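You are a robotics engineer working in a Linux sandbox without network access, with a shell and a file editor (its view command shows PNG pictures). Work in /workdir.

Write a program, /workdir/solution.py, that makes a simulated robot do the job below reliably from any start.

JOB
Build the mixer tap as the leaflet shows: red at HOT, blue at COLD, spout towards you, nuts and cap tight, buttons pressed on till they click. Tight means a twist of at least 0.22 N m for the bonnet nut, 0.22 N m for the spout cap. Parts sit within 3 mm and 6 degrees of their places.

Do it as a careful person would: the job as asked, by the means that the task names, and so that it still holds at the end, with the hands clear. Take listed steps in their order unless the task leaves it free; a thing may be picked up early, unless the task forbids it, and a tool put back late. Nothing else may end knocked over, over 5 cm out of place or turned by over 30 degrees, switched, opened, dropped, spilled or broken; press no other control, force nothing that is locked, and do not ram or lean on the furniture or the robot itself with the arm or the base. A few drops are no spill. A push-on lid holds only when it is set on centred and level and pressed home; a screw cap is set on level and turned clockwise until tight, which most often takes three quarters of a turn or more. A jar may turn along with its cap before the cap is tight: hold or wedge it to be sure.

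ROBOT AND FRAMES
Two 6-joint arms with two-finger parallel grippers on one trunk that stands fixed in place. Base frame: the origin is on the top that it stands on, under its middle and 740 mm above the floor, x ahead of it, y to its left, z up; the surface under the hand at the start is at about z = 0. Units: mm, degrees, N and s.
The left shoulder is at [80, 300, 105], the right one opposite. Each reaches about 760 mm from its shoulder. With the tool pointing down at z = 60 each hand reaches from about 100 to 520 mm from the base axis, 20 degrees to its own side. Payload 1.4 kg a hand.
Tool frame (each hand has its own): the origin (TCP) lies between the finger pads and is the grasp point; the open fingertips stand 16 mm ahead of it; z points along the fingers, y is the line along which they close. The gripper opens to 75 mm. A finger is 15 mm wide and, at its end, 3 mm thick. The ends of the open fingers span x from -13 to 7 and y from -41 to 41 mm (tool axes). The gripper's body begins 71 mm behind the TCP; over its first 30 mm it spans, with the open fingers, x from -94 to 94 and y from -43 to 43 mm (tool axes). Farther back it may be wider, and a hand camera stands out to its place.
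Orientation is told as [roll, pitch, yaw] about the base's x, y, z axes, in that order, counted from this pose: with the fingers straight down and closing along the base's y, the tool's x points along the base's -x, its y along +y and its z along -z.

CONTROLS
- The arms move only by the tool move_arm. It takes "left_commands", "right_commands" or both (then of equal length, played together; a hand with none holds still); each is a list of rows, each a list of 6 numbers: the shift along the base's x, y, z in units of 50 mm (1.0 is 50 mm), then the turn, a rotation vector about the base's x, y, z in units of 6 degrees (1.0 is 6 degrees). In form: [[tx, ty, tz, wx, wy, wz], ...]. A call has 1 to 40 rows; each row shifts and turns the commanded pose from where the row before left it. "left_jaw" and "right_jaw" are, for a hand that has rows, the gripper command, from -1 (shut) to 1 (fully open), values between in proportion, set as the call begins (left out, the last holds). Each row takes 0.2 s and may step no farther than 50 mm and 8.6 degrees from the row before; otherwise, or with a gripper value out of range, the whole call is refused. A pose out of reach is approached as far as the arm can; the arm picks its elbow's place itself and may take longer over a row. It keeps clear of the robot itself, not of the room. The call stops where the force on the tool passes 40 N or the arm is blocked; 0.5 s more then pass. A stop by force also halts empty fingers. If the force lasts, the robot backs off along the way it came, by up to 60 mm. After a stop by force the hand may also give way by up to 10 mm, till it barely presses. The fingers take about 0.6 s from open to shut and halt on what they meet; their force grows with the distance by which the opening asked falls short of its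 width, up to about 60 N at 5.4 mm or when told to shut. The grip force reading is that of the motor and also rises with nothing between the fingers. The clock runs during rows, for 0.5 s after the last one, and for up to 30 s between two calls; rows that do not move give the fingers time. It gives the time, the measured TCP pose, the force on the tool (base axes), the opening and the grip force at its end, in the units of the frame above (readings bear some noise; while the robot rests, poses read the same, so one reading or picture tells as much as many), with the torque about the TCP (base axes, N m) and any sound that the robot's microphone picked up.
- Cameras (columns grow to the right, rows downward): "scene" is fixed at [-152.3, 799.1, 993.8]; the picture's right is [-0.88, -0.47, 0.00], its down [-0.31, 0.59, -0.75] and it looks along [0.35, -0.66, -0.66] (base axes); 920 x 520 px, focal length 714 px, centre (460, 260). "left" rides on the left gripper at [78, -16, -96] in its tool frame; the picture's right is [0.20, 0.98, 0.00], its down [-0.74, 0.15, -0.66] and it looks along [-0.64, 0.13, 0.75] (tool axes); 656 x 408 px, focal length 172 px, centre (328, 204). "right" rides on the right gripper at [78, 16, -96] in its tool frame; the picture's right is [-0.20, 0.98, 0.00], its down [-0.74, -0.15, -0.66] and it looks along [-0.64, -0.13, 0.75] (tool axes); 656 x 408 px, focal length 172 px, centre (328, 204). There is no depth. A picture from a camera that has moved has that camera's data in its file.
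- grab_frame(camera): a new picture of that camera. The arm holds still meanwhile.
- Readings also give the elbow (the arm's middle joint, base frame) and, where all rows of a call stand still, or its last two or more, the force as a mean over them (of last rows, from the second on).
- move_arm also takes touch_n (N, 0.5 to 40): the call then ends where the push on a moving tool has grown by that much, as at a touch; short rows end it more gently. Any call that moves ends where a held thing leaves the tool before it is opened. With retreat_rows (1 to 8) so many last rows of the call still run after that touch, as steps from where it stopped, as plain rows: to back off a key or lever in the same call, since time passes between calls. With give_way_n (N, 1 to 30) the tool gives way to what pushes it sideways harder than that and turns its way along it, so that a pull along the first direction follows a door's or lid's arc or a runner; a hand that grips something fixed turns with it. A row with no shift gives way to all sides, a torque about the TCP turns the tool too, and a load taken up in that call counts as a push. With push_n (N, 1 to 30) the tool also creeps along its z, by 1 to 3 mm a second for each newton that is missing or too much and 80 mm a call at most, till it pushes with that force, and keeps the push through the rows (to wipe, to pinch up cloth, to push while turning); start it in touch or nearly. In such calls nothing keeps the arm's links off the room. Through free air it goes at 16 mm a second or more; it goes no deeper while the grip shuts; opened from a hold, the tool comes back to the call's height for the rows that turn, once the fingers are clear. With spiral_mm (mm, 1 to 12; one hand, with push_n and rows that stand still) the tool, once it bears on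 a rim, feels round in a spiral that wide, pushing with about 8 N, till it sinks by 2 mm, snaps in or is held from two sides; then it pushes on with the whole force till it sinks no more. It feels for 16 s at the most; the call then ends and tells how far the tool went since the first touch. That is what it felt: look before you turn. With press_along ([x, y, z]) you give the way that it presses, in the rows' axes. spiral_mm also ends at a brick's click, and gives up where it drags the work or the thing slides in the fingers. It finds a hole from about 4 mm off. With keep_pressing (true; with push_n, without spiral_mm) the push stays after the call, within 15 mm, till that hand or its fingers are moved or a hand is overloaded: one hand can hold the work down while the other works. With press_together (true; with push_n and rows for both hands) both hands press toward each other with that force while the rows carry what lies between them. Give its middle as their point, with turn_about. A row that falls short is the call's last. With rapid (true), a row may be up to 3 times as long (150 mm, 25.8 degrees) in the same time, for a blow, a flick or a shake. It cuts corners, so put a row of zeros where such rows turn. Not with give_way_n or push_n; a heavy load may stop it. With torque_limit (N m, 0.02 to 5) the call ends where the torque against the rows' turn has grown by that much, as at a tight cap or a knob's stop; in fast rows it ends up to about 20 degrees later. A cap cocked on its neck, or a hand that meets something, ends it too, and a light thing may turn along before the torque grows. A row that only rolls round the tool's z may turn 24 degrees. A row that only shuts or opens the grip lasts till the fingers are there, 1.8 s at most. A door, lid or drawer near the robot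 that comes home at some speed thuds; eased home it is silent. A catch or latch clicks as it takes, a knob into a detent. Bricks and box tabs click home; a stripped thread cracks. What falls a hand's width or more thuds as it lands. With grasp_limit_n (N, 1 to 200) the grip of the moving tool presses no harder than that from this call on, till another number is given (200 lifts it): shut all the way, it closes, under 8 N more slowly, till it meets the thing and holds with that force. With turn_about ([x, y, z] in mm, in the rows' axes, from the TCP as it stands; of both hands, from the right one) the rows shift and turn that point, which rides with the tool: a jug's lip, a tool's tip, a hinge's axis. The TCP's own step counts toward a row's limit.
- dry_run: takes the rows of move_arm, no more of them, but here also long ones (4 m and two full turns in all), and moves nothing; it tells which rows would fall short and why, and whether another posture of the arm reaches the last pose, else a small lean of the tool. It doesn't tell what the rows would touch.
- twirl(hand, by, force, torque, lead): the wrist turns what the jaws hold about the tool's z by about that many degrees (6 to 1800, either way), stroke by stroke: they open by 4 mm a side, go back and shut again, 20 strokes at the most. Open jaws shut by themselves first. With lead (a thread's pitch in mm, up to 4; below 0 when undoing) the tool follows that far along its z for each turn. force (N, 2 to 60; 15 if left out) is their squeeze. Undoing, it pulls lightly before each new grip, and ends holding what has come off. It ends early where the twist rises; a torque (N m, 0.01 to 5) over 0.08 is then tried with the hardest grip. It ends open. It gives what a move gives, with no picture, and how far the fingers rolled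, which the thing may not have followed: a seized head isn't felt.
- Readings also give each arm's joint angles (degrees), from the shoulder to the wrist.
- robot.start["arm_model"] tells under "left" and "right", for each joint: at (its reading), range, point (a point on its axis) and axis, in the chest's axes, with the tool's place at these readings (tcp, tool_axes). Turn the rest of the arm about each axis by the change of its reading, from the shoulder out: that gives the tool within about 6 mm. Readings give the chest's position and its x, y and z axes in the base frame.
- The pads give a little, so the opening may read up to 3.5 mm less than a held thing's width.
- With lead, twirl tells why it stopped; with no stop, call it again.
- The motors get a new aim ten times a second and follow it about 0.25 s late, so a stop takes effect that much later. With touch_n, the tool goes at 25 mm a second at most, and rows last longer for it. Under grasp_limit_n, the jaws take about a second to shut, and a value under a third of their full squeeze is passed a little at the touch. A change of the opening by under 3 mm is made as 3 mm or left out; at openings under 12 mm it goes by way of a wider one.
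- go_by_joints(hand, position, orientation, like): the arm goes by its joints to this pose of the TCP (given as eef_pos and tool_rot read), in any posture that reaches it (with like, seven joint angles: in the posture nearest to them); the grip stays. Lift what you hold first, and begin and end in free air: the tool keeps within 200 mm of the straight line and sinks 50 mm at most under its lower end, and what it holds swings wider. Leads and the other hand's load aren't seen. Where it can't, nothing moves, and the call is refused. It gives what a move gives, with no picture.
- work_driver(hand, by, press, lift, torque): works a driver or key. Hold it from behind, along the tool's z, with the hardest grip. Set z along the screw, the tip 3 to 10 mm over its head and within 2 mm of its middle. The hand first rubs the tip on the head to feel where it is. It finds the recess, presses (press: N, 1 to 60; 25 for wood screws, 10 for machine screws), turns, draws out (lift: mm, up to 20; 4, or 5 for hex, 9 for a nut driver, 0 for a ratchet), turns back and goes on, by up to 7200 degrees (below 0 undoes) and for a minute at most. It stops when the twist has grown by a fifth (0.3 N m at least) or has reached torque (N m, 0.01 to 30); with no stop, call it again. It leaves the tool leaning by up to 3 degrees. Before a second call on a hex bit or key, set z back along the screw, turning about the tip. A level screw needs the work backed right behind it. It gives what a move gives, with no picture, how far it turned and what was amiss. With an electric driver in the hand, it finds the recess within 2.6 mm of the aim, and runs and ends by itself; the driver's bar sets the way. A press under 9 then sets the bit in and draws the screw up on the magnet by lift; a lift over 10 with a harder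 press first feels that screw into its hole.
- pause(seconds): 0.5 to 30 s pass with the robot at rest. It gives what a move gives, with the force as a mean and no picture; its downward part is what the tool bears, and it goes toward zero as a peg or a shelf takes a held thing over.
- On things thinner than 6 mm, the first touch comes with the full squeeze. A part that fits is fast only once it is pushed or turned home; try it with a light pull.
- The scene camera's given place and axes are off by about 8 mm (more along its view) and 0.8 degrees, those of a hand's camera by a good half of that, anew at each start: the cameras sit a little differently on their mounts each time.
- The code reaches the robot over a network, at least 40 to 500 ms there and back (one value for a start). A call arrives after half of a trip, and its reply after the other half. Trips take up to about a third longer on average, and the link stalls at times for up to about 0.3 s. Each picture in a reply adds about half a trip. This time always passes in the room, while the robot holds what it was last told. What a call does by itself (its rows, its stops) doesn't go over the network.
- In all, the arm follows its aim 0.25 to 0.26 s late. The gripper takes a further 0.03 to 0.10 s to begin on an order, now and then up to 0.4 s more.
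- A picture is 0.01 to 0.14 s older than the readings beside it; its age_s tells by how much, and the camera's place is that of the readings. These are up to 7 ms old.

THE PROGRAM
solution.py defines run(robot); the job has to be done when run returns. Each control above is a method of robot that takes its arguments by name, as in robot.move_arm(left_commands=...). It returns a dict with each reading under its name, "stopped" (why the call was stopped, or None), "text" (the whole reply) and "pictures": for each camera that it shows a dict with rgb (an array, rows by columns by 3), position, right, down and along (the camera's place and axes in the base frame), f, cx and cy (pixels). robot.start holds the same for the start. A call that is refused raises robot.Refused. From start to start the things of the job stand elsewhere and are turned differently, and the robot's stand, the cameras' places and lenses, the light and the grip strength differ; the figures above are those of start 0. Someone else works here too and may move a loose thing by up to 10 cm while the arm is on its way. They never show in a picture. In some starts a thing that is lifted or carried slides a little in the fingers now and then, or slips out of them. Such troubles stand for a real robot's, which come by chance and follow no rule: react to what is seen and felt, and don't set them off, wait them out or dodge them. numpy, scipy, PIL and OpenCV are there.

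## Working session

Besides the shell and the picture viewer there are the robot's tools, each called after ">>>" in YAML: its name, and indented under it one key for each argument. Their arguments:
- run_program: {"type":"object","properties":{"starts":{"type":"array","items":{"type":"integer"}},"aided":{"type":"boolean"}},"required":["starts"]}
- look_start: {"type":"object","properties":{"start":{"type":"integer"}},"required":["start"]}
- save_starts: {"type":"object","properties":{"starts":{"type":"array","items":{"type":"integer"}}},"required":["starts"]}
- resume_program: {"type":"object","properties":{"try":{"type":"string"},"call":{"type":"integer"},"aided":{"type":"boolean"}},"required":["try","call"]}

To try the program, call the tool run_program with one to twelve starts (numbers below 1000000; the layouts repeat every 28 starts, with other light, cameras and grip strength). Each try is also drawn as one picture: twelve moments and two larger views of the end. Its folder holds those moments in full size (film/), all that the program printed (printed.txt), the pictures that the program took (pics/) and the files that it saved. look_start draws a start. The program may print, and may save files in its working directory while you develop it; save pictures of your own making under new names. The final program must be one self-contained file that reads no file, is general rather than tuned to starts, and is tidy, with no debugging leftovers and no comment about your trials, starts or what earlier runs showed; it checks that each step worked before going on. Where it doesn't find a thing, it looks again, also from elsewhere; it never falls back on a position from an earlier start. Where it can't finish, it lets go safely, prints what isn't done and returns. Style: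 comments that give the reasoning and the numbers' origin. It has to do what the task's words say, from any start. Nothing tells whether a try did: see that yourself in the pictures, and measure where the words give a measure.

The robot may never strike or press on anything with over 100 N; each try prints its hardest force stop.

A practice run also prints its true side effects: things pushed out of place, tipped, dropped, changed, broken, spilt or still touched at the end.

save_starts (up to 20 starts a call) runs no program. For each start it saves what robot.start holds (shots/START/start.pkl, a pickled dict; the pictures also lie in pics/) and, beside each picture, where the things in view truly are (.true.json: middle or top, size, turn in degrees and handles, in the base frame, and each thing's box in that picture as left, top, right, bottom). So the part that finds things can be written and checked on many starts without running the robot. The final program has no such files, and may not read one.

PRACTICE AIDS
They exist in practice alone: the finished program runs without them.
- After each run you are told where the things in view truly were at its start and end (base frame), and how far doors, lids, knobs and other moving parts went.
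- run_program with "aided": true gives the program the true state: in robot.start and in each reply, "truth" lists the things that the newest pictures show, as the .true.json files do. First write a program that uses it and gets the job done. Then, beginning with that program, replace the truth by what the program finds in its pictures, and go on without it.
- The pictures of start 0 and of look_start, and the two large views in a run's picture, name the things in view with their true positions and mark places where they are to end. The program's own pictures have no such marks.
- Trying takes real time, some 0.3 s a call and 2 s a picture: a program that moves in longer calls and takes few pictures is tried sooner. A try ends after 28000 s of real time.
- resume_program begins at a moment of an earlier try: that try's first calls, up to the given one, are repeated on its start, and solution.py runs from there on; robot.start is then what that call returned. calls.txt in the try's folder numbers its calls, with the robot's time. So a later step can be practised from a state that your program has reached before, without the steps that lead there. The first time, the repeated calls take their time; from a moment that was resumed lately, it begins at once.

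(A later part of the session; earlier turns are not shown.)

```bash
cd /workdir && cat src/35_find.py; cat feas.py smoke.py st.py build.py
```

```text
# ---------------------------------------------------------------------------- finding

# The part of the table that the arms reach, as a grid of cells.
CELL, CORNER = 2.0, np.array([40.0, -580.0])
XS, YS = np.arange(CORNER[0], 720, CELL), np.arange(CORNER[1], 440, CELL)
GRID = np.stack(np.meshgrid(XS, YS, indexing="ij"), -1)

# Middle and half width of each colour, as logarithms of brightness, red/green and blue/green,
# all counted from those of the table's wood: that takes out the light and the camera's cast.
COLOURS = {
    "wood": ((-0.2, 0, 0), (0.8, 0.08, 0.15)),
    "teak": ((-0.7, 0.12, 0.07), (0.3, 0.09, 0.15)),
    "dark": ((-0.8, -0.16, 0.3), (0.55, 0.12, 0.17)),
    "pale": ((0.3, -0.16, 0.28), (0.65, 0.1, 0.14)),
    "white": ((0.6, -0.16, 0.28), (0.4, 0.1, 0.14)),
    "brass": ((-0.3, 0.1, -0.95), (0.9, 0.25, 0.65)),
    "red": ((-0.6, 0.9, 0.1), (0.8, 0.55, 0.45)),
    "blue": ((-0.5, -0.55, 0.9), (0.8, 0.5, 0.45)),
}


# The headings to try for a thing that is round, that has two like ends, or neither.
ROUND, LONG, POINTED = (0,), tuple(range(0, 180, 4)), tuple(range(0, 360, 4))
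YAWS = range(0, 360, 5)


def slants(*rings):
    """Rotations that tip a thing over by so many degrees, each towards so many sides."""
    return [turn(tip * side) for tip, count in rings for side in circle(1, 0, count=count)]


def tumbles(headings):
    """The attitudes to try for a thing that has fallen."""
    if headings == ROUND:
        return slants((0, 1), (20, 6), (40, 12), (65, 16), (90, 24), (120, 16), (150, 8), (180, 1))
    if headings == LONG:
        return [tip @ turn(angle * UP) for tip in slants((0, 1), (12, 8), (25, 12)) for angle in LONG[::2]]
    return [turn(angle * UP) @ turn([0, dip, 0]) @ turn([roll, 0, 0])
            for angle in range(0, 360, 6) for roll in range(-150, 151, 30)
            for dip in -11 * np.cos(roll * RAD) + np.array([-21, -14, -7, 0, 7, 14])]


def at_height(xy, z):
    return np.concatenate([xy, np.full(xy.shape[:-1] + (1,), z)], -1)


class Search:
    """Looks for things in several pictures at once: first by colour, then by their edges."""

    def __init__(self, scene, views):
        self.scene, self.views, self.layers, self.maps = scene, views, {}, {}
        self.heed = {view: view.clear for view in views}  # the pixels whose colour counts
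        self.novel = {}                                   # and those whose edges do
        for view in views:
            if view.tint is None:
                view.tint = self.tint(view).astype(np.float16)

    @staticmethod
    def tint(view):
        """A picture's colours, counted from the commonest warm colour on the table."""
        logs = np.log(cv2.GaussianBlur(view.rgb.astype(np.float32), (0, 0), 0.7) + 4)
        tint = cv2.transform(logs, np.array([[1 / 3] * 3, [1, -1, 0], [0, -1, 1]]))
        spots = at_height(GRID[40:230:5, 60:-90:5].reshape(-1, 2), 0)
        uv = view.project(spots[view.inside(spots)])[None]
        seen = sample(tint, uv)[0][sample(view.clear, uv)[0] > 0] if uv.size else np.zeros((0, 3))
        seen = seen[seen[:, 2] < -0.28]
        if len(seen) < 30:
            return np.full_like(tint, 9)
        some = seen[::len(seen) // 200 + 1]
        crowd = np.exp(-(((some[:, None] - some) / (0.25, 0.04, 0.07)) ** 2).sum(2)).sum(1)
        alike = (np.abs(seen - some[crowd.argmax()]) < (0.4, 0.08, 0.15)).all(1)
        return tint - np.median(seen[alike], 0)

    def looks(self, colour, points):
        """For each picture: how much some points have the colour, and how well they are seen."""
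        points = points.astype(np.float32)
        middle, width = np.array(COLOURS[colour], np.float32)
        for view in self.views:
            if (view, colour) not in self.maps:
                distance = (((view.tint - middle) / width) ** 2).sum(2)
                self.maps[view, colour] = (255 / (1 + distance ** 3)).astype(np.uint8)
            local = (points - view.eye.astype(np.float32)) @ view.axes.astype(np.float32)
            depth = np.maximum(local[..., 2:], 1)
            uv = local[..., :2] / depth * view.focal + view.centre
            yield (sample(self.maps[view, colour], uv) / np.float32(255),
                   sample(self.heed[view], uv) * (250 ** 2 / (local * local).sum(2)) ** 1.5)

    def share(self, colour, points):
        """The same as a mean over the pictures, the nearer ones counting for more."""
        looks = list(self.looks(colour, points))
        return sum(a * b for a, b in looks) / (sum(b for _, b in looks) + 0.02)

    def layer(self, colour, z):
        key = colour, round(z / 2) * 2
        if key not in self.layers:
            self.layers[key] = self.share(colour, at_height(GRID, key[1]))
        return self.layers[key]

    def by_colour(self, shape, z, attitudes, area, count=8):
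        """The likeliest poses of a shape with its origin at height z: (score, p, R)."""
        best, which = np.zeros(GRID.shape[:2], np.float32), np.zeros(GRID.shape[:2], int)
        for number, R in enumerate(attitudes):
            score = np.zeros_like(best)
            for colour, point, weight in shape.skin:
                x, y, up = R @ point
                move = np.array([[1, 0, -round(y / CELL)], [0, 1, -round(x / CELL)]], np.float32)
                score += weight * cv2.warpAffine(self.layer(colour, z + up), move, best.shape[::-1],
                                                 flags=cv2.INTER_NEAREST)
            which[score > best] = number
            best = np.maximum(best, score)
        best = cv2.GaussianBlur(best, (0, 0), 0.7) * area
        peaks = np.argwhere((best == cv2.dilate(best, np.ones((11, 11)))) & (best > 0.08))
        peaks = sorted(map(tuple, peaks), key=lambda cell: -best[cell])[:count]
        return [(best[cell], np.r_[GRID[cell], z], attitudes[which[cell]]) for cell in peaks]

    def by_edges(self, shape, p, R, turns):
        """The pose near by at which the shape's edges are met best: (score, p, R)."""
        others = [t for t in self.scene.known() if t.hand is None] + [Thing("guess", shape, p, R)]
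        sights = []
        for view in sorted(self.views, key=lambda view: np.linalg.norm(view.eye - p))[:7]:
            marks = shape.edges((view.eye - p) @ R)
            points = marks[:, :3] @ R.T + p
            shown = ~self.scene.hidden(points, view, others)
            shown &= sample(view.clear, view.project(points)[None])[0] > 0
            if shown.sum() > 0.25 * len(marks):
                normals = view.normals(points[shown], marks[shown, 3:6] @ R.T)[1]
                weight = shown.mean() * (250 / np.linalg.norm(view.eye - p)) ** 2
                sights.append((view, points[shown] - p, normals, weight))
        best = (0.0, p, 0.0)
        for step, count in ((1.5, 4), (0.5, 2)) if sights else ():
            steps = np.arange(-count, count + 1) * step
            places = best[1] + at_height(np.stack(np.meshgrid(steps, steps), -1).reshape(-1, 2), 0)
            for angle in best[2] + (steps / 2 if turns else np.zeros(1)):
                score = sum(weight * view.agreement(view.project(
                    places[:, None] + offsets @ turn(angle * UP).T), normals).mean(1)
                    for view, offsets, normals, weight in sights)
                score = score / (sum(sight[3] for sight in sights) + 0.1)
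                if score.max() > best[0]:
                    best = (score.max(), places[score.argmax()], angle)
        return best[0], best[1], turn(best[2] * UP) @ R

    def candidates(self, shape, z, attitudes, area):
        """Poses that both colour and edges speak for, the best first: (colour, edges, p, R)."""
        found = [(colour, *self.by_edges(shape, p, R, len(attitudes) > 1))
                 for colour, p, R in self.by_colour(shape, z, attitudes, area)]
        return sorted(found, key=lambda guess: -guess[0] ** 0.5 * guess[1])

    def fallen(self, shape, attitudes, near, within, heights):
        """The best pose for a shape that may lie anyhow on a relief: (share of edges met, p, R)."""
        known = relief([thing for thing in self.scene.known() if thing.hand is None])
        # The leaflet, down to its foot, and the walls: nothing rests on them.
        steep = (cv2.dilate(np.uint8(heights > np.maximum(known, 45)), disc(30)) > 0) & (heights > known)
        heights = heights * ~steep
        for view in self.views:
            self.heed[view] = view.clear * self.before_table(view, steep)
            self.novel[view] = self.heed[view] * self.unexplained(view)

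        def best(guesses, count):
            nudged = [(colour, *self.nudge(Thing("guess", shape, p, R))) for colour, p, R in guesses]
            nudged = sorted(nudged, key=lambda guess: -guess[0] ** 0.3 * guess[1])[:count]
            found = [(colour, *self.refine(guess)) for colour, _, guess in nudged]
            return [(colour, score, p, R) for colour, score, p, R in found
                    if p[2] + shape.lowest(R) > -4 and gap(shape, p, R, heights) < 5]

        found = best(self.in_space(shape, attitudes, near, within, known + 999 * steep, heights), 30)
        for _ in range(2):  # the edges pull from a few pixels only, so try the best ones turned a little
            found = sorted(found, key=lambda guess: -guess[0] ** 0.3 * guess[1])[:4]
            turns = [turn(angle * axis) for axis in np.eye(3) for angle in (-20, -10, -4, 4, 10, 20)]
            found += best([(colour, p + (R - R @ by) @ shape.middle, R @ by)
                           for colour, _, p, R in found for by in turns], 12)
        return max(found, key=lambda guess: guess[0] ** 0.3 * guess[1], default=(0, 0, None, None))[1:]

    @staticmethod
    def before_table(view, steep):
        """Which pixels have the table for a background."""
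        pixels = np.stack(np.meshgrid(*map(np.arange, view.clear.shape[::-1])), -1)
        rays = at_height(pixels - view.centre, view.focal) @ view.axes.T
        feet = view.eye - rays * view.eye[2] / np.minimum(rays[..., 2:], -1)
        return (rays[..., 2] < -1) & ~under(steep, feet)

    def unexplained(self, view):
        """Which pixels are not on an edge of a thing that is known."""
        novel = np.ones_like(view.clear)
        for thing, marks in self.scene.in_sight(view).items():
            if thing.hand is None:
                points, along = marks[:, :3] @ thing.R.T + thing.p, 2.5 * marks[:, 3:6] @ thing.R.T
                strokes = view.project(np.stack([points - along, points + along], 1))
                cv2.polylines(novel, list((strokes * 16).round().astype(np.int32)), False, 0, 2, shift=4)
        return novel

    def in_space(self, shape, attitudes, near, within, taken, heights):
        """As by_colour, but at all heights above what is taken, resting on a relief: (score, p, R)."""
        step = np.clip(shape.size / 4, 2.5, 5)
        skin = [(colour, point - shape.middle, weight) for colour, point, weight in shape.flesh]
        pad = int(max(np.linalg.norm(point) for _, point, _ in skin) / step) + 2
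        low = np.r_[np.maximum(near[:2] - within, (60, -480)), 0]
        high = np.r_[np.minimum(near[:2] + within, (650, 400)), 135]
        ranges = [a + step * np.arange(-pad, (b - a) // step + pad) for a, b in zip(low, high)]
        cells = np.stack(np.meshgrid(*ranges, indexing="ij"), -1)
        free = cells[..., 2] > under(taken, cells[:, :, :1]) - 2
        space = {colour: np.array([self.share(colour, slab) for slab in cells]) * free
                 for colour in {colour for colour, _, _ in skin}}
        inner = (slice(pad, -pad),) * 3
        cells, found = cells[inner], []
        borne = under(cv2.dilate(heights, disc(min(shape.size, 60))), cells[:, :, :1])
        for R in attitudes:
            score = np.zeros(cells.shape[:3], np.float32)
            for colour, point, weight in skin:
                first = pad + (R @ point / step).round().astype(int)
                score += np.float32(weight) * space[colour][tuple(map(slice, first, first + score.shape))]
            drop = R[2] @ shape.middle - shape.lowest(R)
            score *= (cells[..., 2] > drop - step) & (cells[..., 2] < borne + drop + step)
            for _ in range(6):
                cell = np.unravel_index(score.argmax(), score.shape)
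                found.append((score[cell], cells[cell] - R @ shape.middle, R))
                score[tuple(slice(max(0, k - 5), k + 6) for k in cell)] = 0
        found = [guess for guess in found if guess[0] > 0.1 and gap(shape, *guess[1:], heights) < 12]
        return sorted(found, key=lambda guess: -guess[0])[:500]

    def sight(self, guess):
        """The edge samples of a guess that the four nearest pictures should show."""
        others = [thing for thing in self.scene.known() if thing.hand is None] + [guess]
        middle, sight = guess.middle(), {}
        for view in sorted(self.views, key=lambda view: (not view.inside(middle),
                                                         np.linalg.norm(view.eye - middle)))[:4]:
            marks = guess.shape.edges((view.eye - guess.p) @ guess.R)
            points = marks[:, :3] @ guess.R.T + guess.p
            shown = ~self.scene.hidden(points, view, others)
            shown &= sample(view.clear, view.project(points)[None])[0] > 0
            if shown.sum() > 6:
                sight[view] = marks[shown]
        return sight

    def nudge(self, guess):
        """Shifts a guess by up to 10 mm to where it meets most edges that are unexplained."""
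        steps = np.arange(-10, 10.1, 1.25)
        shifts = np.stack(np.meshgrid(steps, steps, steps), -1).reshape(-1, 3)
        score, count = np.zeros(len(shifts)), 0.3 * len(guess.shape.marks)
        for view, marks in self.sight(guess).items():
            points, uv, normals = Scene.drawn(guess, marks, view)
            moves = view.project(points.mean(0) + shifts) - view.project(points.mean(0))
            reach = min(int(np.abs(moves).max()) + 1, 25)
            uv = uv + np.stack(np.meshgrid(*[np.arange(-reach, reach + 1.0)] * 2), -1).reshape(-1, 1, 2)
            chart = (view.agreement(uv, normals) * sample(self.novel[view], uv)).sum(1)
            score += sample(chart.reshape(2 * reach + 1, -1), moves[None] + reach)[0]
            count += len(marks)
        score *= guess.p[2] + shifts[:, 2] + guess.shape.lowest(guess.R) > -3
        guess.p = guess.p + shifts[score.argmax()]
        return score.max() / count, guess

    def refine(self, guess):
        """Slides and turns a guess on to the pictures' nearest edges: (share of edges met, p, R)."""
        shape = guess.shape
        stiffness = np.diag(np.r_[1, 1, 1, np.full(3, (shape.size * RAD) ** 2)])
        for reaches in ((4, 3, 3), (2.5, 2, 2, 1.5)):
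            sight = self.sight(guess)
            for reach in reaches:
                middle, matrix, vector = guess.middle(), stiffness.copy(), np.zeros(6)
                for view, marks in sight.items():
                    points, uv, normals = Scene.drawn(guess, marks, view)
                    off, trust = view.nearest_edges(uv, normals, reach)
                    pulls = view.pulls(points, normals) @ free_twists(middle)
                    weight = trust / (1 + (off / (0.4 * reach)) ** 2)
                    matrix, vector = matrix + (pulls.T * weight) @ pulls, vector + (pulls.T * weight) @ off
                step = np.linalg.solve(matrix, vector)
                guess.R = turn(step[3:]) @ guess.R
                guess.p = middle + step[:3] - guess.R @ shape.middle
        met, count = 0, 0.3 * len(shape.marks)
        for view, marks in self.sight(guess).items():
            novel = sample(self.novel[view], Scene.drawn(guess, marks, view)[1][None])[0] > 0
            met += novel.any() and novel.sum() * self.scene.support(guess, marks[novel], view)
            count += (novel.sum() + len(marks)) / 2
        return met / count, guess.p, guess.R
# planning-only run of the whole job with an ideal arm: feas.py RUN [seed] ; seed>0 shakes the calibration and moves parts
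from st import *
import sys,io,contextlib
np.set_printoptions(suppress=True,precision=0,linewidth=220)
NOTE=[]; J=[None]
def follow(self,poses,rest=2,opening=None,**o):
    j=J[0]
    if opening is not None: self.opening=opening
    for p,R in poses:
        q=self.joints_for(p,R,-2)
        if q is None: raise Trouble(f'cannot reach {p.round()}')
    if 'touch_n' not in o and len(poses)>6:
        ob=relief([t for t in j.standing() if t.loose or self.load is None or True],j.ground)
        for p,R in poses[3:-3]:
            pts=hand_cloud(self.side,round(self.opening))@R.T+p
            if (under(ob,pts)-pts[:,2]).max()>2: NOTE.append(f'HIT{p.round()}'); break
    self.q=q; self.p,self.R=poses[-1]
def send(self,poses,rest=2,opening=None,**o):
    assert not poses
    if 'push_n' in o: self.clicks+=1
    if opening is not None: self.opening=opening if opening or o.get('grasp_limit_n',0)<20 else J[0].wanted-1.5
Arm.follow=Arm.go=follow; Arm.send=send; Arm.look=lambda s:None; Arm.allowed=lambda *a:True
Job.confirm=lambda *a:None; Job.stroke=lambda *a,**k:True
_take,_relay,_set=Job.take,Job.relay,Job.set_down
def take(self,arm,part,*a):
    self.wanted=KINDS[part.name].width; NOTE.append(f'{arm.name[0]}{a[0].lean if hasattr(a[0],"lean") else a[0]}'); return _take(self,arm,part,*a)
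def set_down(self,arm,p,R,*a,**k):
    part=arm.load; g=gap(part.shape,p,R,relief(self.standing(),self.ground))
    if g<-1: NOTE.append(f'OVERLAP{g:.0f}')
    return _set(self,arm,p,R,*a,**k)
Job.take,Job.set_down=take,set_down
def prepare(run,k,seed):
    j=J[0]=restore(run,k); rng=np.random.default_rng(seed)
    if not np.isfinite(j.right.wall): j.right.wall=-490
    for t in j.parts: t.tried=[]
    if not j.scene.props: j.scene.props=[Thing("prop",PROPS[p.name],p.p,p.R) for p in j.standing() if p.name in PROPS]
    if seed:
        for h in (j.left,j.right): h.errors=rng.normal(size=len(h.SPREAD))*h.SPREAD*0.9; h.locate()
    return j,rng
def shove(j,part,rng):
    h=cv2.dilate(relief(j.standing(part),j.ground),disc(6))
    for _ in range(300):
        p=(part.p+np.r_[rng.uniform(-100,100,2),0])*(1,1,0)
        if 30<np.linalg.norm(p-part.p)<100 and gap(part.shape,p,part.R,h)>-.5 and p[0]>120 and min(np.hypot(p[0]-60,abs(p[1])-300),999)>100: part.p=p; return
def job(run,seed=0,shoves=0.0):
    j,rng=prepare(run,0,seed); out=[]; t=time.time()
    if any(p.p is None for p in j.parts): return 'missing '+str([p.name for p in j.parts if p.p is None])
    for name,post,home in LEAFLET:
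        part=min((p for p in j.parts if p.name==name and p.loose),key=j.covered); NOTE.clear()
        if rng.random()<shoves and name not in PROPS: shove(j,part,rng); NOTE.append('~')
        at=part.p.round()[:2]
        try:
            f=io.StringIO()
            with contextlib.redirect_stdout(f): j.mount(part,post,home)
        except Trouble as e:
            NOTE.append(f'<<{name} {at} {e}>>'); part.loose=False; j.left.load=j.right.load=None
            j.scene.put(part,j.body.p+j.body.R@(0,post,home),j.body.R,[0]*6)
            for h in (j.left,j.right):
                pl,y,l=ROUNDS[h.name][-1]; h.p,h.R=np.array(pl,float),attitude(y,l); h.q=h.joints_for(h.p,h.R,-5)
        out.append(','.join(NOTE))
    return ' '.join(out)+f' {time.time()-t:.0f}s'
RUNS={int(r.split('start')[1])%28:os.path.basename(r) for r in sorted(glob.glob('/workdir/runs/0[1-9][0-9]_start*')) if os.path.exists(r+'/state0.pkl')} if (os:=__import__('os')) else 0
if __name__=='__main__':
    ls=[int(x) for x in sys.argv[1].split(',')] if sys.argv[1] not in('odd','even') else [k for k in sorted(RUNS) if k%2==(sys.argv[1]=='odd')]
    for l in ls: print(l,RUNS[l],job(RUNS[l],int(sys.argv[2])*(l+100) if len(sys.argv)>2 else 0,float(sys.argv[3]) if len(sys.argv)>3 else 0),flush=True)
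# runs solution.py against an ideal arm whose cameras draw the program's own belief; catches coding slips only
import sys,os,pickle,runpy,numpy as np,cv2,copy
from scipy.spatial.transform import Rotation as Ro
run,k=sys.argv[1],int(sys.argv[2]) if len(sys.argv)>2 else -1
os.makedirs('/tmp/smoke',exist_ok=True); os.chdir('/tmp/smoke')
G=runpy.run_path('/workdir/solution.py'); G=G['Arm'].send.__globals__
class Fake:
    class Refused(Exception): pass
    def __init__(s,start,reply):
        s.start=start; s.r={a:copy.deepcopy(b) for a,b in reply.items() if a not in('pictures','arm_model')}; s.n=0; s.job=None
        s.ch={h:G['Chain'](start['arm_model'][h],np.array(start['chest position'])) for h in('left','right')}
    def pose(s,h): return np.array(s.r[h+'_eef_pos']),Ro.from_euler('xyz',s.r[h+'_tool_rot'],degrees=True).as_matrix()
    def move_arm(s,**a):
        s.r['text']='heard: snap' if 'push_n' in a else ''; s.r['stopped']=None
        for h in('left','right'):
            if h+'_commands' not in a: continue
            assert 1<=len(a[h+'_commands'])<=40
            p,R=s.pose(h); q=np.array(s.r[h+'_joint angles'])
            for row in a[h+'_commands']:
                row=np.array(row,float); assert np.linalg.norm(row[:3])<=1 and np.linalg.norm(row[3:])*6<=8.6
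                p=p+row[:3]*50; R=G['turn'](row[3:]*6)@R; q[G['JOINTS']]=s.ch[h].inverse(p,R@G['TOOL_DOWN'],q[G['JOINTS']])[0]; s.r['t']+=.2
            s.r[h+'_eef_pos']=list(p); s.r[h+'_tool_rot']=list(Ro.from_matrix(R).as_euler('xyz',degrees=True)); s.r[h+'_joint angles']=list(q)
            if h+'_jaw' in a:
                w=(a[h+'_jaw']+1)*37.5; s.r[h+'_finger_force']=0
                if w==0 and a.get('grasp_limit_n',0)>20: w=G['KINDS'][G['DEV']['part'].name].width-1.5; s.r[h+'_finger_force']=38
                s.r[h+'_gripper_width']=w
        return copy.deepcopy(s.r)
    def twirl(s,**a): return dict(s.r,text='the twist at the wrist rose to the torque asked for')
    def dry_run(s,**a): return dict(text='every row is in reach')
    def pause(s,**a): return s.r
    def grab_frame(s,camera):
        s.n+=1
        if k<0 and s.n<=15: rgb=pickle.load(open(f'/workdir/runs/{run}/ov/{s.n}.pkl','rb'))['rgb']
        arm=getattr(G['DEV']['job'],camera); p,R=arm.read; A=R@arm.lens[1]
        if k>=0 or s.n>15:
            rgb=np.full((408,656,3),(160,120,80),np.uint8); G['Scene'].support=lambda *a:.8; G['Scene'].swing=lambda *a:None
        return dict(text='',pictures={camera:dict(rgb=rgb,position=list(p+R@arm.lens[0]),right=A[:,0],down=A[:,1],along=A[:,2],f=172.,cx=328.,cy=204.)})
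if k<0:
    st=pickle.load(open(f"/workdir/shots/{int(run.split('start')[1])%28}/start.pkl",'rb')); G['run'](Fake(st,st))
else:
    S=pickle.load(open(f'/workdir/runs/{run}/state{k}.pkl','rb')); f=Fake(S['start'],S['arms'][0]['reply'])
    for a,b in S['arms'][1]['reply'].items():
        if a.startswith('left_'): f.r[a]=b
    j,k=G['_restore'](f,f'/workdir/runs/{run}/state{k}.pkl')
    G['_steps'](j,k,int(sys.argv[3]) if len(sys.argv)>3 else 19)
    if len(sys.argv)<=3: j.finish()
os.system("grep -E '^(==|!!|Trace|END|  File|[A-Za-z]*Error|  PLAN)' log.txt | cut -c1-170")
from dev import *
def restore(run,k):
    s=pickle.load(open(f'/workdir/runs/{run}/state{k}.pkl','rb'))
    class R:
        start=s['start']; Refused=KeyError; dry_run=staticmethod(lambda **k:dict(text=''))
    j=Job(R); j.ground=s['ground']
    if s['cov'].shape==j.scene.cov.shape: j.scene.cov=s['cov']
    for t,d in zip(j.scene.things,s['things']): t.__dict__.update(d)
    for h,d in zip((j.right,j.left),s['arms']): h.__dict__.update(d); h.note(h.reply)
    return j
_restore0=restore
def restore(run,k):
    j=_restore0(run,k); s=pickle.load(open(f'/workdir/runs/{run}/state{k}.pkl','rb'))
    j.scene.props=[Thing('prop',PROPS[n],p,R) for n,p,R in s.get('props',[])]
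    return j
import glob,re,sys
s=''.join(open(f).read() for f in sorted(glob.glob('/workdir/src/[0-9]*.py')))
s=re.sub(r'\bF\(([-0-9.]+)\)',r'\1',s)
for f in sys.argv[1:]: s+=open(f).read()
compile(s,'solution.py','exec'); open('/workdir/solution.py','w').write(s)
```

```bash
cd /workdir && cat src/30_vision.py; cat dev.py fs.py t18.py lg.sh cr.py full.py
```

```text
# ---------------------------------------------------------------------------- seeing

def sample(image, uv):
    """Bilinear look-up at the pixel positions uv (two leading axes), zero outside."""
    return cv2.remap(image, uv.astype(np.float32), None, cv2.INTER_LINEAR)


class Thing:
    """A shape with a pose: in the base frame or, while it is held, in its hand's tool frame."""

    def __init__(self, name, shape, p=None, R=np.eye(3)):
        self.name, self.shape, self.p, self.R, self.hand = name, shape, p, R, None
        self.slots = self.swell_slot = None  # where the scene keeps its uncertainty
        self.swell = 0.0       # share by which light and blur make it look larger than it is
        self.last_place = np.array([300.0, -100.0, 0.0])
        self.loose = True      # someone may move it, and it may slip
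        self.sought = False    # whether it has been looked for since it was lost
        self.tried = []        # places and yaws at which a hand has had a go at it
        self.support = None    # share of its edges that the last picture showed, if in view
        self.firm = 1.0        # the same in the first picture since it last shifted in the hand

    def pose(self):
        if self.hand is None:
            return self.p, self.R
        return self.hand.p + self.hand.R @ self.p, self.hand.R @ self.R

    def middle(self):
        p, R = self.pose()
        return p + R @ self.shape.middle

    def lose(self):
        self.last_place, self.p, self.hand = self.pose()[0], None, None
        self.loose, self.sought = True, False


class Model:
    """How far an arm's readings are from the truth; the pictures teach it."""
    OFFSET, SLACK, SAG = slice(0, 6), slice(6, 12), slice(12, 18)
    SHIFT, TILT, MOUNT = slice(18, 21), slice(21, 23), slice(23, 29)
    # Spreads in mm and degrees, from fitting camera poses to pictures of known things.
    # Slack is the part of a joint's error that changes from move to move.
    PLAY = np.array([0.1, 0.12, 0.12, 0.25, 0.25, 0.25])
    SPREAD = np.r_[1, 1, 1.5, 2.5, 2.5, 2.5, PLAY, 0, 1, 1, 2, 2, 0, 7, 5, 4, 0.7, 1.2,
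                   4, 4, 4, 0.6, 0.6, 0.6]

    def __init__(self, scene, start, name):
        self.name, self.side = name, 1 if name == "right" else -1
        self.chain = Chain(start["arm_model"][name], np.array(start["chest position"]))
        self.errors, self.slots = np.zeros(len(self.SPREAD)), scene.reserve(self.SPREAD)
        self.fingers = scene.add(name + " fingers", hand_shape(self.side, 75), swell=0)
        self.fingers.p, self.fingers.hand, self.fingers.loose = np.zeros(3), self, False
        # The position readings have a bias that the cameras' places have not.
        self.bias = np.zeros(3)
        self.note(start)
        picture, (p, R) = start["pictures"][name], self.read
        self.lens = np.array([78.3, 16.3 * self.side, -96]), R.T @ camera_axes(picture)
        self.bias = np.array(picture["position"]) - R @ self.lens[0] - p
        self.note(start)
        self.last_seen = self.q
        scene.hands.append(self)

    def note(self, reply):
        """Takes over a reply's readings."""
        angles = Rotation.from_euler("xyz", reply[self.name + "_tool_rot"], degrees=True)
        self.read = np.array(reply[self.name + "_eef_pos"]) + self.bias, angles.as_matrix() @ TOOL_DOWN
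        listed = np.array(reply[self.name + "_joint angles"])[JOINTS]
        self.q = self.chain.inverse(*self.read, listed)[0]
        self.opening = reply[self.name + "_gripper_width"]
        self.finger_force = reply[self.name + "_finger_force"]
        self.force = np.array(reply[self.name + "_contact_force"])
        self.locate()

    def bent(self, q):
        """What to add to the joint readings q, and the levers of the hand's weight."""
        p, R, axes, points = self.chain.forward(q)
        levers = (np.cross(UP, p - 110 * R[:, 2] - points) * axes).sum(1) / 300
        e = self.errors
        return e[self.OFFSET] + e[self.SLACK] + e[self.SAG] * levers, levers

    def stand(self):
        """The turn and shift that take the arm's own frame to the world."""
        tilt, foot = turn(np.r_[self.errors[self.TILT], 0]), self.chain.points[0]
        return tilt, foot - tilt @ foot + self.errors[self.SHIFT]

    def locate(self):
        """Works out the tool's true pose, and the motion that each error gives it."""
        bend, levers = self.bent(self.q)
        p, R, axes, points = self.chain.forward(self.q + bend)
        tilt, shift = self.stand()
        self.p, self.R = tilt @ p + shift, tilt @ R
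        joints = twists(axes, points + shift)
        self.motions = np.hstack([joints, joints, joints * levers,
                                  free_twists(self.chain.points[0])[:, :5], np.zeros((6, 6))])

    def camera(self):
        mount = self.errors[self.MOUNT]
        return self.p + self.R @ (self.lens[0] + mount[:3]), self.R @ turn(mount[3:]) @ self.lens[1]


def camera_axes(picture):
    rough = np.array([picture["right"], picture["down"], picture["along"]]).T
    return Rotation.from_matrix(rough).as_matrix()


class View:
    """A hand camera's picture, prepared for finding edges."""

    def __init__(self, hand, picture):
        self.hand, self.rgb, self.focal = hand, picture["rgb"], picture["f"]
        self.centre = np.array([picture["cx"], picture["cy"]]) - 0.5
        R = camera_axes(picture) @ hand.lens[1].T
        self.tcp = np.array(picture["position"]) - R @ hand.lens[0]
        self.q = hand.chain.inverse(self.tcp, R, hand.q)[0]
        self.opening, self.tint = hand.opening, None
        # Brightness and two colour differences, scaled to a common exposure.
        rgb = cv2.GaussianBlur(self.rgb.astype(np.float32), (0, 0), 0.7)
        rgb *= 150 / np.percentile(rgb[::4, ::4].mean(2), 80)
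        image = cv2.transform(rgb, np.array([[1 / 3] * 3, [1.5, -1.5, 0], [0, 1.5, -1.5]]))
        # The edges' direction as a doubled angle, so that dark-to-light equals light-to-dark;
        # slopes well over 5 grey levels a pixel, twice the wood's grain, all count alike.
        smooth = cv2.GaussianBlur(image, (0, 0), 0.6)
        gx, gy = cv2.Sobel(smooth, -1, 1, 0) / 8, cv2.Sobel(smooth, -1, 0, 1) / 8
        xx, yy, xy = (gx * gx).sum(2), (gy * gy).sum(2), (gx * gy).sum(2)
        grain = np.dstack([xx - yy, 2 * xy]) / (xx + yy + 25)[..., None]
        # Whole numbers take half the memory.
        self.image, self.grain = (16 * image).astype(np.int16), (1000 * grain).astype(np.int16)

    def project(self, points):
        local = (points - self.eye) @ self.axes
        return local[..., :2] / np.maximum(local[..., 2:], 1) * self.focal + self.centre

    def normals(self, points, tangents):
        """Where edge samples fall in the picture, and the edges' normals there."""
        uv = self.project(points)
        along = self.project(points + 0.2 * tangents) - uv
        along /= np.linalg.norm(along, axis=-1, keepdims=True) + 1e-9
        return uv, along[..., ::-1] * (1, -1)

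    def pulls(self, points, normals):
        """n x 6: pixels that points move along the normals for a motion (shift, spin)."""
        local = (points - self.eye) @ self.axes
        outward = (normals * local[:, :2]).sum(1) / local[:, 2]
        pull = np.c_[normals, -outward] * (self.focal / local[:, 2:]) @ self.axes.T
        return np.hstack([pull, np.cross(points, pull)])

    def inside(self, points, border=4):
        uv = self.project(points)
        ahead = (points - self.eye) @ self.axes[:, 2] > 25
        return ahead & (np.abs(uv - self.centre) < self.centre - border).all(-1)

    def mask(self, things):
        """Notes which pixels are clear of these things, with a margin."""
        covered = np.zeros(self.rgb.shape[:2], np.uint8)
        for thing in things:
            p, R = thing.pose()
            for solid in thing.shape.solids:
                uv = np.clip(self.project(solid.corners @ R.T + p), -5000, 5000)
                cv2.fillConvexPoly(covered, cv2.convexHull(uv.round().astype(np.int32)), 1)
        self.clear = 1 - cv2.dilate(covered, np.ones((7, 7)))

    def agreement(self, uv, normals):
        """From -1 to 1: how well the picture has edges with these normals at uv."""
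        grain = sample(self.grain, uv) / np.float32(1000)
        return (grain[..., 0] * (normals[..., 0] ** 2 - normals[..., 1] ** 2)
                + grain[..., 1] * 2 * normals[..., 0] * normals[..., 1])

    def nearest_edges(self, uv, normals, reach):
        """Pixels along each normal to the nearest clear edge, and a trust in it from 0 to 1."""
        steps = np.arange(-reach - 1.5, reach + 1.6, 0.5)
        profile = sample(self.image, uv[:, None] + steps[:, None] * normals[:, None]) / 16
        slope = np.linalg.norm(profile[:, 2:] - profile[:, :-2], axis=2)
        slope, steps = (slope[:, :-2] + 2 * slope[:, 1:-1] + slope[:, 2:]) / 4, steps[3:-3]
        before, here, after = slope[:, :-2], slope[:, 1:-1], slope[:, 2:]
        merit = ((here >= before) & (here > after)) * np.minimum(here, 15)
        merit = merit * np.exp(-0.5 * (steps / (0.6 * reach)) ** 2)
        best = np.arange(len(uv)), merit.argmax(1)
        a, b, c = before[best], here[best], after[best]
        fine = np.clip(0.5 * (a - c) / np.minimum(a - 2 * b + c, -1e-6), -0.5, 0.5)
        return steps[best[1]] + 0.5 * fine, (merit[best] > 0) * np.clip((b - 2) / 5, 0, 1)


class Scene:
    """All poses and both arms' errors, with their joint uncertainty: a Kalman filter.

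    Each picture is explained by the edges of the things that are known. That finds the
    camera, and so the fingers, among the things to some tenths of a millimetre, where the
    readings alone are off by a centimetre."""
    SLIDE = (1.5, 0.1, 2, 0.2, 3, 0.2)  # a held part can shift and turn only along the pads

    def __init__(self):
        self.cov = np.zeros((0, 0))
        self.things, self.hands, self.props = [], [], []

    def reserve(self, spread):
        first = len(self.cov)
        self.cov = np.pad(self.cov, (0, len(spread)))
        slots = slice(first, len(self.cov))
        self.loosen(slots, spread)
        return slots

    def loosen(self, slots, spread):
        self.cov[slots, slots] += np.diag(np.square(spread, dtype=float))

    def add(self, name, shape, swell=0.5):
        """A thing whose place isn't known yet; its edges may seem so many mm too far out."""
        thing = Thing(name, shape)
        thing.slots = self.reserve(np.zeros(6))
        thing.swell_slot = self.reserve([swell / shape.size]).start
        self.things.append(thing)
        return thing

    def put(self, thing, p, R, spread, hand=None):
        """Gives a thing a fresh pose; the spread is in mm along, then degrees about, the axes."""
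        thing.p, thing.R, thing.hand = np.array(p, float), R, hand
        self.cov[thing.slots], self.cov[:, thing.slots] = 0, 0
        self.loosen(thing.slots, spread)

    def hand_over(self, thing, p, R, hand):
        """Gives a thing to a hand, at a pose in its tool frame."""
        self.put(thing, p, R, (1, 0.4, 0.6, 0.5, 1.5, 0.7), hand)
        self.doubt_size(thing)
        thing.firm = 0

    def doubt_size(self, thing):
        """Before another background its edges seem to lie otherwise; that is not to pass for depth."""
        self.cov[thing.swell_slot, thing.swell_slot] += (0.4 / thing.shape.size) ** 2

    def pin(self, thing):
        """Lets a fixed thing define the frame from now on."""
        rows = self.cov[thing.slots]
        self.cov -= rows.T @ np.linalg.solve(rows[:, thing.slots] + 1e-6 * np.eye(6), rows)

    def known(self):
        return [thing for thing in self.things if thing.p is not None]

    def apply(self, step):
        for hand in self.hands:
            hand.errors += step[hand.slots]
            hand.locate()
        for thing in self.known():
            thing.p = thing.p + step[thing.slots][:3]
            thing.R = turn(step[thing.slots][3:]) @ thing.R
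            thing.swell += step[thing.swell_slot]

    def motions(self, thing, view):
        """6 x state: how each unknown moves the thing against the camera."""
        motions, hand = np.zeros((6, len(self.cov))), view.hand
        motions[:, thing.slots] = free_twists(thing.pose()[0], hand.R if thing.hand else np.eye(3))
        motions[:3, thing.swell_slot] = view.eye - thing.middle()  # larger looks like nearer
        if thing.hand is None:
            motions[:, hand.slots] = -hand.motions
        motions[:, hand.slots][:, hand.MOUNT] = -free_twists(view.eye, hand.R)
        return motions

    def hidden(self, points, view, things, owners=None):
        hidden = ~view.inside(points)
        for number, thing in enumerate(things + self.props):
            p, R = thing.pose()
            local, eye = (points - p) @ R, (view.eye - p) @ R
            # Edges lie on solids, so these shrink a little; but keep clear of the fingers' outline.
            grow = np.full(len(points), 0.5 if thing is view.hand.fingers else -0.6)
            if owners is not None:
                grow[owners == number] = -0.6
            for solid in thing.shape.solids:
                hidden |= solid.hides(local, eye, grow)
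        return hidden

    def in_sight(self, view):
        """The edge samples that the camera should see, by thing, in the thing's frame."""
        things = [t for t in self.known() if t.hand in (None, view.hand)]
        marks, points = [], []
        for thing in things:
            p, R = thing.pose()
            marks.append(thing.shape.edges((view.eye - p) @ R))
            points.append(marks[-1][:, :3] @ R.T + p)
        owners = np.concatenate([np.full(len(m), k) for k, m in enumerate(marks)])
        shown = ~self.hidden(np.vstack(points), view, things, owners)
        sight = {thing: marks[k][shown[owners == k]] for k, thing in enumerate(things)}
        if view.opening < 30 or any(t.hand and t.loose for t in things):
            del sight[view.hand.fingers]  # they cover each other, and bend on what they hold
        return {thing: marks for thing, marks in sight.items() if len(marks) >= 6}

    @staticmethod
    def drawn(thing, marks, view):
        p, R = thing.pose()
        points = marks[:, :3] @ R.T + p + thing.swell * (view.eye - thing.middle())
        return (points, *view.normals(points, marks[:, 3:6] @ R.T))

    def support(self, thing, marks, view):
        """The share of a thing's edge samples that have an edge of the picture under them."""
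        _, uv, normals = self.drawn(thing, marks, view)
        off, trust = view.nearest_edges(uv, normals, 1.5)
        along = view.agreement(uv[None], normals[None])[0]
        return np.mean((np.abs(off) < 0.9) & (trust > 0.3) & (along > 0.1))

    def swing(self, thing, view):
        """Turns a thing that swivels about its own axis to where its edges are met best."""
        marks = view.sight[thing]

        def fit(R):
            uv, normals = view.normals(marks[:, :3] @ R.T + thing.p, marks[:, 3:6] @ R.T)
            return view.agreement(uv[None], normals[None]).mean()

        thing.R = max((turn(angle * UP) @ thing.R for angle in np.arange(-25, 25, 0.4)), key=fit)
        thing.support = self.support(thing, marks, view)

    def patches(self, view, sight):
        """For each patch: its thing, its shift by the unknowns, and the shifts that match it."""
        found = []
        for thing, marks in sight.items():
            points, uv, normals = self.drawn(thing, marks, view)
            motions = self.motions(thing, view)
            for patch in np.unique(marks[marks[:, 6] >= 0, 6]):
                mine = marks[:, 6] == patch
                if mine.sum() < 6:
                    continue
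                middle = points[mine].mean(0)
                shift = view.pulls(np.array([middle, middle]), np.eye(2)) @ motions
                reach = int(np.clip(3.5 * np.sqrt(np.trace(shift @ self.cov @ shift.T)), 4, 36))
                steps = np.arange(-reach, reach + 1.0)
                grid = np.stack(np.meshgrid(steps, steps), -1).reshape(-1, 2)
                score = view.agreement(grid[:, None] + uv[mine], normals[mine]).mean(1)
                square = score.reshape(len(steps), -1)
                peaks = np.flatnonzero(square == cv2.dilate(square, np.ones((5, 5))))
                peaks = peaks[np.argsort(-score[peaks])[:10]]
                # Samples closer than 4 pixels repeat each other; clutter alone scores about 0.25.
                count = min(mine.sum() * view.focal / np.linalg.norm(middle - view.eye), mine.sum(), 40)
                spread = 0.6 * np.linalg.inv(normals[mine].T @ normals[mine] / mine.sum() + 0.005 * np.eye(2))
                found.append((thing, shift, grid[peaks], (score[peaks] - 0.25) * count, spread))
        return sorted(found, key=lambda patch: -patch[3][0])

    def match(self, view, sight):
        """The correction that best explains where the patches are, and the things it shows.

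        A beam search: each patch that is matched narrows where the others may be."""
        patches = self.patches(view, sight)
        if not patches:
            return np.zeros(len(self.cov)), set()
        shifts = np.vstack([patch[1] for patch in patches])
        joint = shifts @ self.cov @ shifts.T
        for k, patch in enumerate(patches):
            joint[2 * k:2 * k + 2, 2 * k:2 * k + 2] += patch[4]
        beam = [(0.0, np.zeros(len(joint)), joint, {})]
        for k, (_, _, peaks, worth, spread) in enumerate(patches):
            pair, grown = slice(2 * k, 2 * k + 2), list(beam)
            for score, mean, cov, picks in beam:
                inverse, off = np.linalg.inv(cov[pair, pair]), peaks - mean[pair]
                gain = (worth - 0.5 * ((off @ inverse) * off).sum(1)
                        + 0.5 * np.log(np.linalg.det(inverse @ spread)))
                lever = cov[:, pair] @ inverse
                for j in np.flatnonzero(gain > (-4 if len(picks) < 2 else 0))[:4]:
                    grown.append((score + gain[j], mean + lever @ off[j], cov - lever @ cov[pair],
                                  {**picks, k: peaks[j]}))
            beam = sorted(grown, key=lambda guess: -guess[0])[:16]
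        picks = beam[0][3]
        if not picks:
            return np.zeros(len(self.cov)), set()
        rows = np.array([(2 * k, 2 * k + 1) for k in picks]).ravel()
        weights = np.linalg.solve(joint[np.ix_(rows, rows)], np.concatenate(list(picks.values())))
        return self.cov @ shifts[rows].T @ weights, {patches[k][0] for k in picks}

    def evidence(self, view, sight, reach):
        """Information matrix and vector that the edges give on the unknowns."""
        matrix, vector = np.zeros_like(self.cov), np.zeros(len(self.cov))
        for thing, marks in sight.items():
            points, uv, normals = self.drawn(thing, marks, view)
            off, trust = view.nearest_edges(uv, normals, reach)
            pulls = view.pulls(points, normals)
            weight = trust / (1 + (off / (0.3 * reach)) ** 2) / 0.5 ** 2  # half a pixel a sample
            own, pull = (pulls.T * weight) @ pulls, (pulls.T * weight) @ off
            # Light and blur move all of a thing's edges alike, however many samples there are:
            # by about 0.2 pixels across the view, and in depth as if it were that much larger.
            middle = points.mean(0)
            depth = np.linalg.norm(middle - view.eye)
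            size = np.linalg.norm(points - middle, axis=1).mean()
            blur = 0.2 * depth / view.focal
            common = free_twists(middle, aligning(UP, middle - view.eye)) * blur
            common *= np.r_[1, 1, max(1, depth / size / 2), np.full(3, 1 / size / RAD)]
            damp = np.linalg.inv(np.eye(6) + own @ common @ common.T)
            motions = self.motions(thing, view)
            matrix += motions.T @ damp @ own @ motions
            vector += motions.T @ damp @ pull
        return matrix, vector

    def absorb(self, view):
        """Fits the scene to a picture and notes how well each thing in view showed."""
        hand = view.hand
        kept = np.exp(-np.abs(view.q - hand.last_seen).sum() / 40)  # slack changes as joints turn
        slack = np.arange(len(self.cov))[hand.slots][hand.SLACK]
        hand.errors[hand.SLACK] *= kept
        self.cov[slack] *= kept
        self.cov[:, slack] *= kept
        self.cov[slack, slack] += hand.PLAY ** 2 * (1.2 - kept ** 2)
        hand.q = hand.last_seen = view.q
        hand.fingers.shape = hand_shape(hand.side, round(view.opening, 1))

        def shift(step):
            self.apply(step)
            view.eye, view.axes = hand.camera()

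        shift(np.zeros(len(self.cov)))
        sight = self.in_sight(view)
        slid = [thing for thing, marks in sight.items() if thing.hand and thing.loose
                and self.support(thing, marks, view) < 0.8 * thing.firm]
        for thing in slid:
            self.loosen(thing.slots, self.SLIDE)
            self.doubt_size(thing)
        total, matched = self.match(view, sight)
        shift(total)
        view.sight = self.in_sight(view)
        used = {thing: marks for thing, marks in view.sight.items() if thing in matched}
        for reach in (3, 2.5, 2, 2, 1.5, 1.5):
            matrix, vector = self.evidence(view, used, reach)
            gain = self.cov @ np.linalg.inv(np.eye(len(total)) + matrix @ self.cov)
            step = gain @ (vector + matrix @ total) - total
            shift(step)
            total = total + step
        self.cov = (gain + gain.T) / 2
        view.mask([thing for thing in self.known() if thing.hand is hand])
        for thing in self.things:
            thing.support = None
        for thing, marks in view.sight.items():
            thing.support = self.support(thing, marks, view)
        for thing in slid:
            thing.firm = max(thing.support or 0, 0.5)
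from util import *
import glob,time
F=lambda x:x
for f in sorted(glob.glob('/workdir/src/[0-9]*.py')): exec(compile(open(f).read(),f,'exec'))
def overlay(view,sc=2,box=None,dots=True):
    im=cv2.resize(view.rgb,None,fx=sc,fy=sc,interpolation=cv2.INTER_CUBIC); im=(255*(im/255)**0.75).astype(np.uint8)
    for th,m in view.sight.items():
        if not dots: break
        _,uv,n=Scene.drawn(th,m,view); off,tr=view.nearest_edges(uv,n,1.5)
        for (u,w),ok in zip((uv+.5)*sc-.5,(np.abs(off)<.9)&(tr>.3)):
            cv2.circle(im,(int(round(u*8)),int(round(w*8))),6,(0,255,0) if ok else (255,0,255),-1,cv2.LINE_AA,3)
    if box is not None:
        u,w,a,b=box; im=np.pad(im,((400,400),(400,400),(0,0))); u=int(np.clip(u*sc,0,656*sc))+400; w=int(np.clip(w*sc,0,408*sc))+400; im=im[w-b:w+b,u-a:u+a]
    return np.ascontiguousarray(im[::-1,::-1])
class _FH:
    lens=(np.zeros(3),np.eye(3)); q=None; opening=75
    class chain:
        inverse=staticmethod(lambda *a:(None,))
def view_of(d):
    A=d['axes']; v=View(_FH,dict(rgb=d['rgb'],f=d['focal'],cx=d['centre'][0]+.5,cy=d['centre'][1]+.5,position=d['eye'],right=A[:,0],down=A[:,1],along=A[:,2]))
    v.eye,v.axes=d['eye'],A; return v
# fs.py run:seek ... : the fallen search on recorded seeks; draws crops with the result
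from st import *
import sys,os
np.set_printoptions(suppress=True,precision=2,linewidth=220)
def load(run,n):
    j=restore(run,f'_seek{n}'); s=pickle.load(open(f'runs/{run}/seek{n}.pkl','rb')); part=j.parts[s['part']]; views=[]
    for k,bits in s['views']:
        d=pickle.load(open(f'runs/{run}/ov/{k}.pkl','rb')); v=view_of(d); v.hand=getattr(j,d['hand']); v.opening=0; v.clear=np.unpackbits(bits).reshape(408,656); v.number=k; views.append(v)
    for h in (j.left,j.right): h.p=h.p+(0,0,3000)
    return j,part,views
def crop(v,shape,p,R,j,size=200):
    g=Thing('g',shape,p,R); P=g.middle(); c=v.project(P); k=size/(2*(shape.size*1.3+20)*v.focal/np.linalg.norm(P-v.eye))
    M=np.array([[-k,0,size/2+k*c[0]],[0,-k,size/2+k*c[1]]]); im=(255*(cv2.warpAffine(v.rgb,M,(size,size),flags=cv2.INTER_CUBIC)/255)**.7).astype(np.uint8)
    m=shape.edges((v.eye-p)@R); pts=m[:,:3]@R.T+p; pts=pts[~j.scene.hidden(pts,v,j.standing()+[g])]
    for q in v.project(pts)@M[:,:2].T+M[:,2]: cv2.circle(im,tuple(np.round(q*8).astype(int)),8,(0,255,0),-1,cv2.LINE_AA,3)
    return im
if __name__=='__main__':
    ims=[]
    for a in sys.argv[2:]:
        run,ns=a.split(':'); run=run if '_' in run else '018_start'+run
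        for n in ns.split(','):
            j,part,views=load(run,int(n)); t=time.time(); S=Search(j.scene,views)
            sc,p,R=S.fallen(part.shape,tumbles(KINDS[part.name].headings),part.last_place,130 if len(views)<5 else 700,relief(j.standing(),j.ground))
            print(run,n,part.name,len(views),round(sc,2),*([p.round(),R[:,2],round(heading(R))] if p is not None else []),f'{time.time()-t:.0f}s',flush=True)
            if p is None: continue
            vs=sorted(views,key=lambda v:np.linalg.norm(v.eye-p))[:3]
            for v in (vs+vs)[:3]: ims.append(crop(v,part.shape,p,R,j,175)); cv2.putText(ims[-1],f'{run[-2:]}:{n} {sc:.2f}',(2,12),0,.4,(255,255,0))
    grid(ims,9,f'v/{sys.argv[1]}.png')
# can a toppled part be righted? per heading of its top
from st import *
import sys
np.set_printoptions(suppress=True,precision=0,linewidth=220)
run,k=sys.argv[1],int(sys.argv[2])
class Done(Exception): pass
for name in sys.argv[3].split(','):
  for at in [(240,0),(200,-150),(430,-100),(350,100),(220,-330)][:int(sys.argv[4])]:
    res=[]
    for hd in range(0,360,45):
        j=restore(run,k); part=[p for p in j.parts if p.name==name][0]; part.loose=True
        for o in j.parts:
            if o.loose and o is not part and o.p is not None and np.linalg.norm(o.p[:2]-at)<60: o.p=None
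        part.R=aligning(UP,np.array([np.cos(hd*RAD),np.sin(hd*RAD),0])); part.p=np.r_[at,-part.shape.lowest(part.R)]
        t=time.time(); out=''
        def take(arm,part,lean,yaw):
            global out; out+=f'{arm.name[0]}{lean}'
        def set_down(arm,p,R,yaw,lean,tilt=0):
            global out; part.p,part.R=p,R; out+='U' if slant(R)<5 else 'L'
        j.take,j.set_down=take,set_down
        try:
            for _ in range(2):
                if slant(part.R)>5: j.relay(part)
        except Trouble: out+='X'
        res.append(f'{out}({time.time()-t:.0f}s)')
    print(name,at,*res,flush=True)
#!/bin/bash
# lg.sh run_dir step [width] : one step of the log
awk -v a="step $2 " 'f&&index($0,"== ")==1{exit} index($0,"== ")==1&&index($0,a){f=1} f' runs/$1/log.txt | sed -e "s/ (right hand)//; s/'//g; s/  */ /g; s/\[ /[/g; s/ \]/]/g" | cut -c1-${3:-190}
# cr.py run name size half n1 n2 ... : crops round a thing from ov pickles
from util import *
import sys,pickle
def crop(run,n,name,size,half,dots=False,which=None):
    d=pickle.load(open(f'/workdir/runs/{run}/ov/{n}.pkl','rb'))
    def pr(P):
        l=(P-d['eye'])@d['axes']; return l[...,:2]/l[...,2:]*d['focal']+d['centre']
    if isinstance(name,str):
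        c=[t for t in d['things'] if t[0]==name]; t=min(c,key=lambda t:np.linalg.norm(t[1]-d['tool'][0])); P=t[1]+t[2][:,2]*8
    else: P=name
    c=pr(P); k=size/(2*half*d['focal']/np.linalg.norm(P-d['eye']))
    M=np.array([[-k,0,size/2+k*c[0]],[0,-k,size/2+k*c[1]]]); im=cv2.warpAffine(d['rgb'],M,(size,size),flags=cv2.INTER_CUBIC); im=(255*(im/255)**.7).astype(np.uint8)
    if dots:
        for t in d['things']:
            if t[4] is not None:
                for q in pr(t[4][:,:3]@t[2].T+t[1])@M[:,:2].T+M[:,2]: cv2.circle(im,tuple(np.round(q*8).astype(int)),9,(0,255,0),-1,cv2.LINE_AA,3)
    cv2.putText(im,str(n),(2,12),0,.45,(255,255,0)); return im
if __name__=='__main__':
    run,size=sys.argv[1],int(sys.argv[2]); ims=[]
    for a in sys.argv[3:]:
        name,half,ns=a.split(':')[:3]
        ims+=[crop(run,n,name,size,float(half),a.endswith(':d')) for n in ns.split(',')]
    grid(ims,1600//size,'/workdir/v/a.png')
# full.py scale run:n ... : whole pictures, turned upright, no overlay
from util import *
import sys,pickle
ims=[]
for a in sys.argv[2:]:
    run,ns=a.split(':')
    for n in ns.split(','):
        d=pickle.load(open(f'runs/{run}/ov/{n}.pkl','rb')); k=float(sys.argv[1]); im=(255*(cv2.resize(d['rgb'],None,fx=k,fy=k)/255)**.75).astype(np.uint8)
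        im=np.ascontiguousarray(im[::-1,::-1]); cv2.putText(im,f'{run[-2:]}:{n}',(2,14),0,.5,(255,255,0)); ims.append(im)
grid(ims,int(1600/(656*k)),'v/a.png')
```

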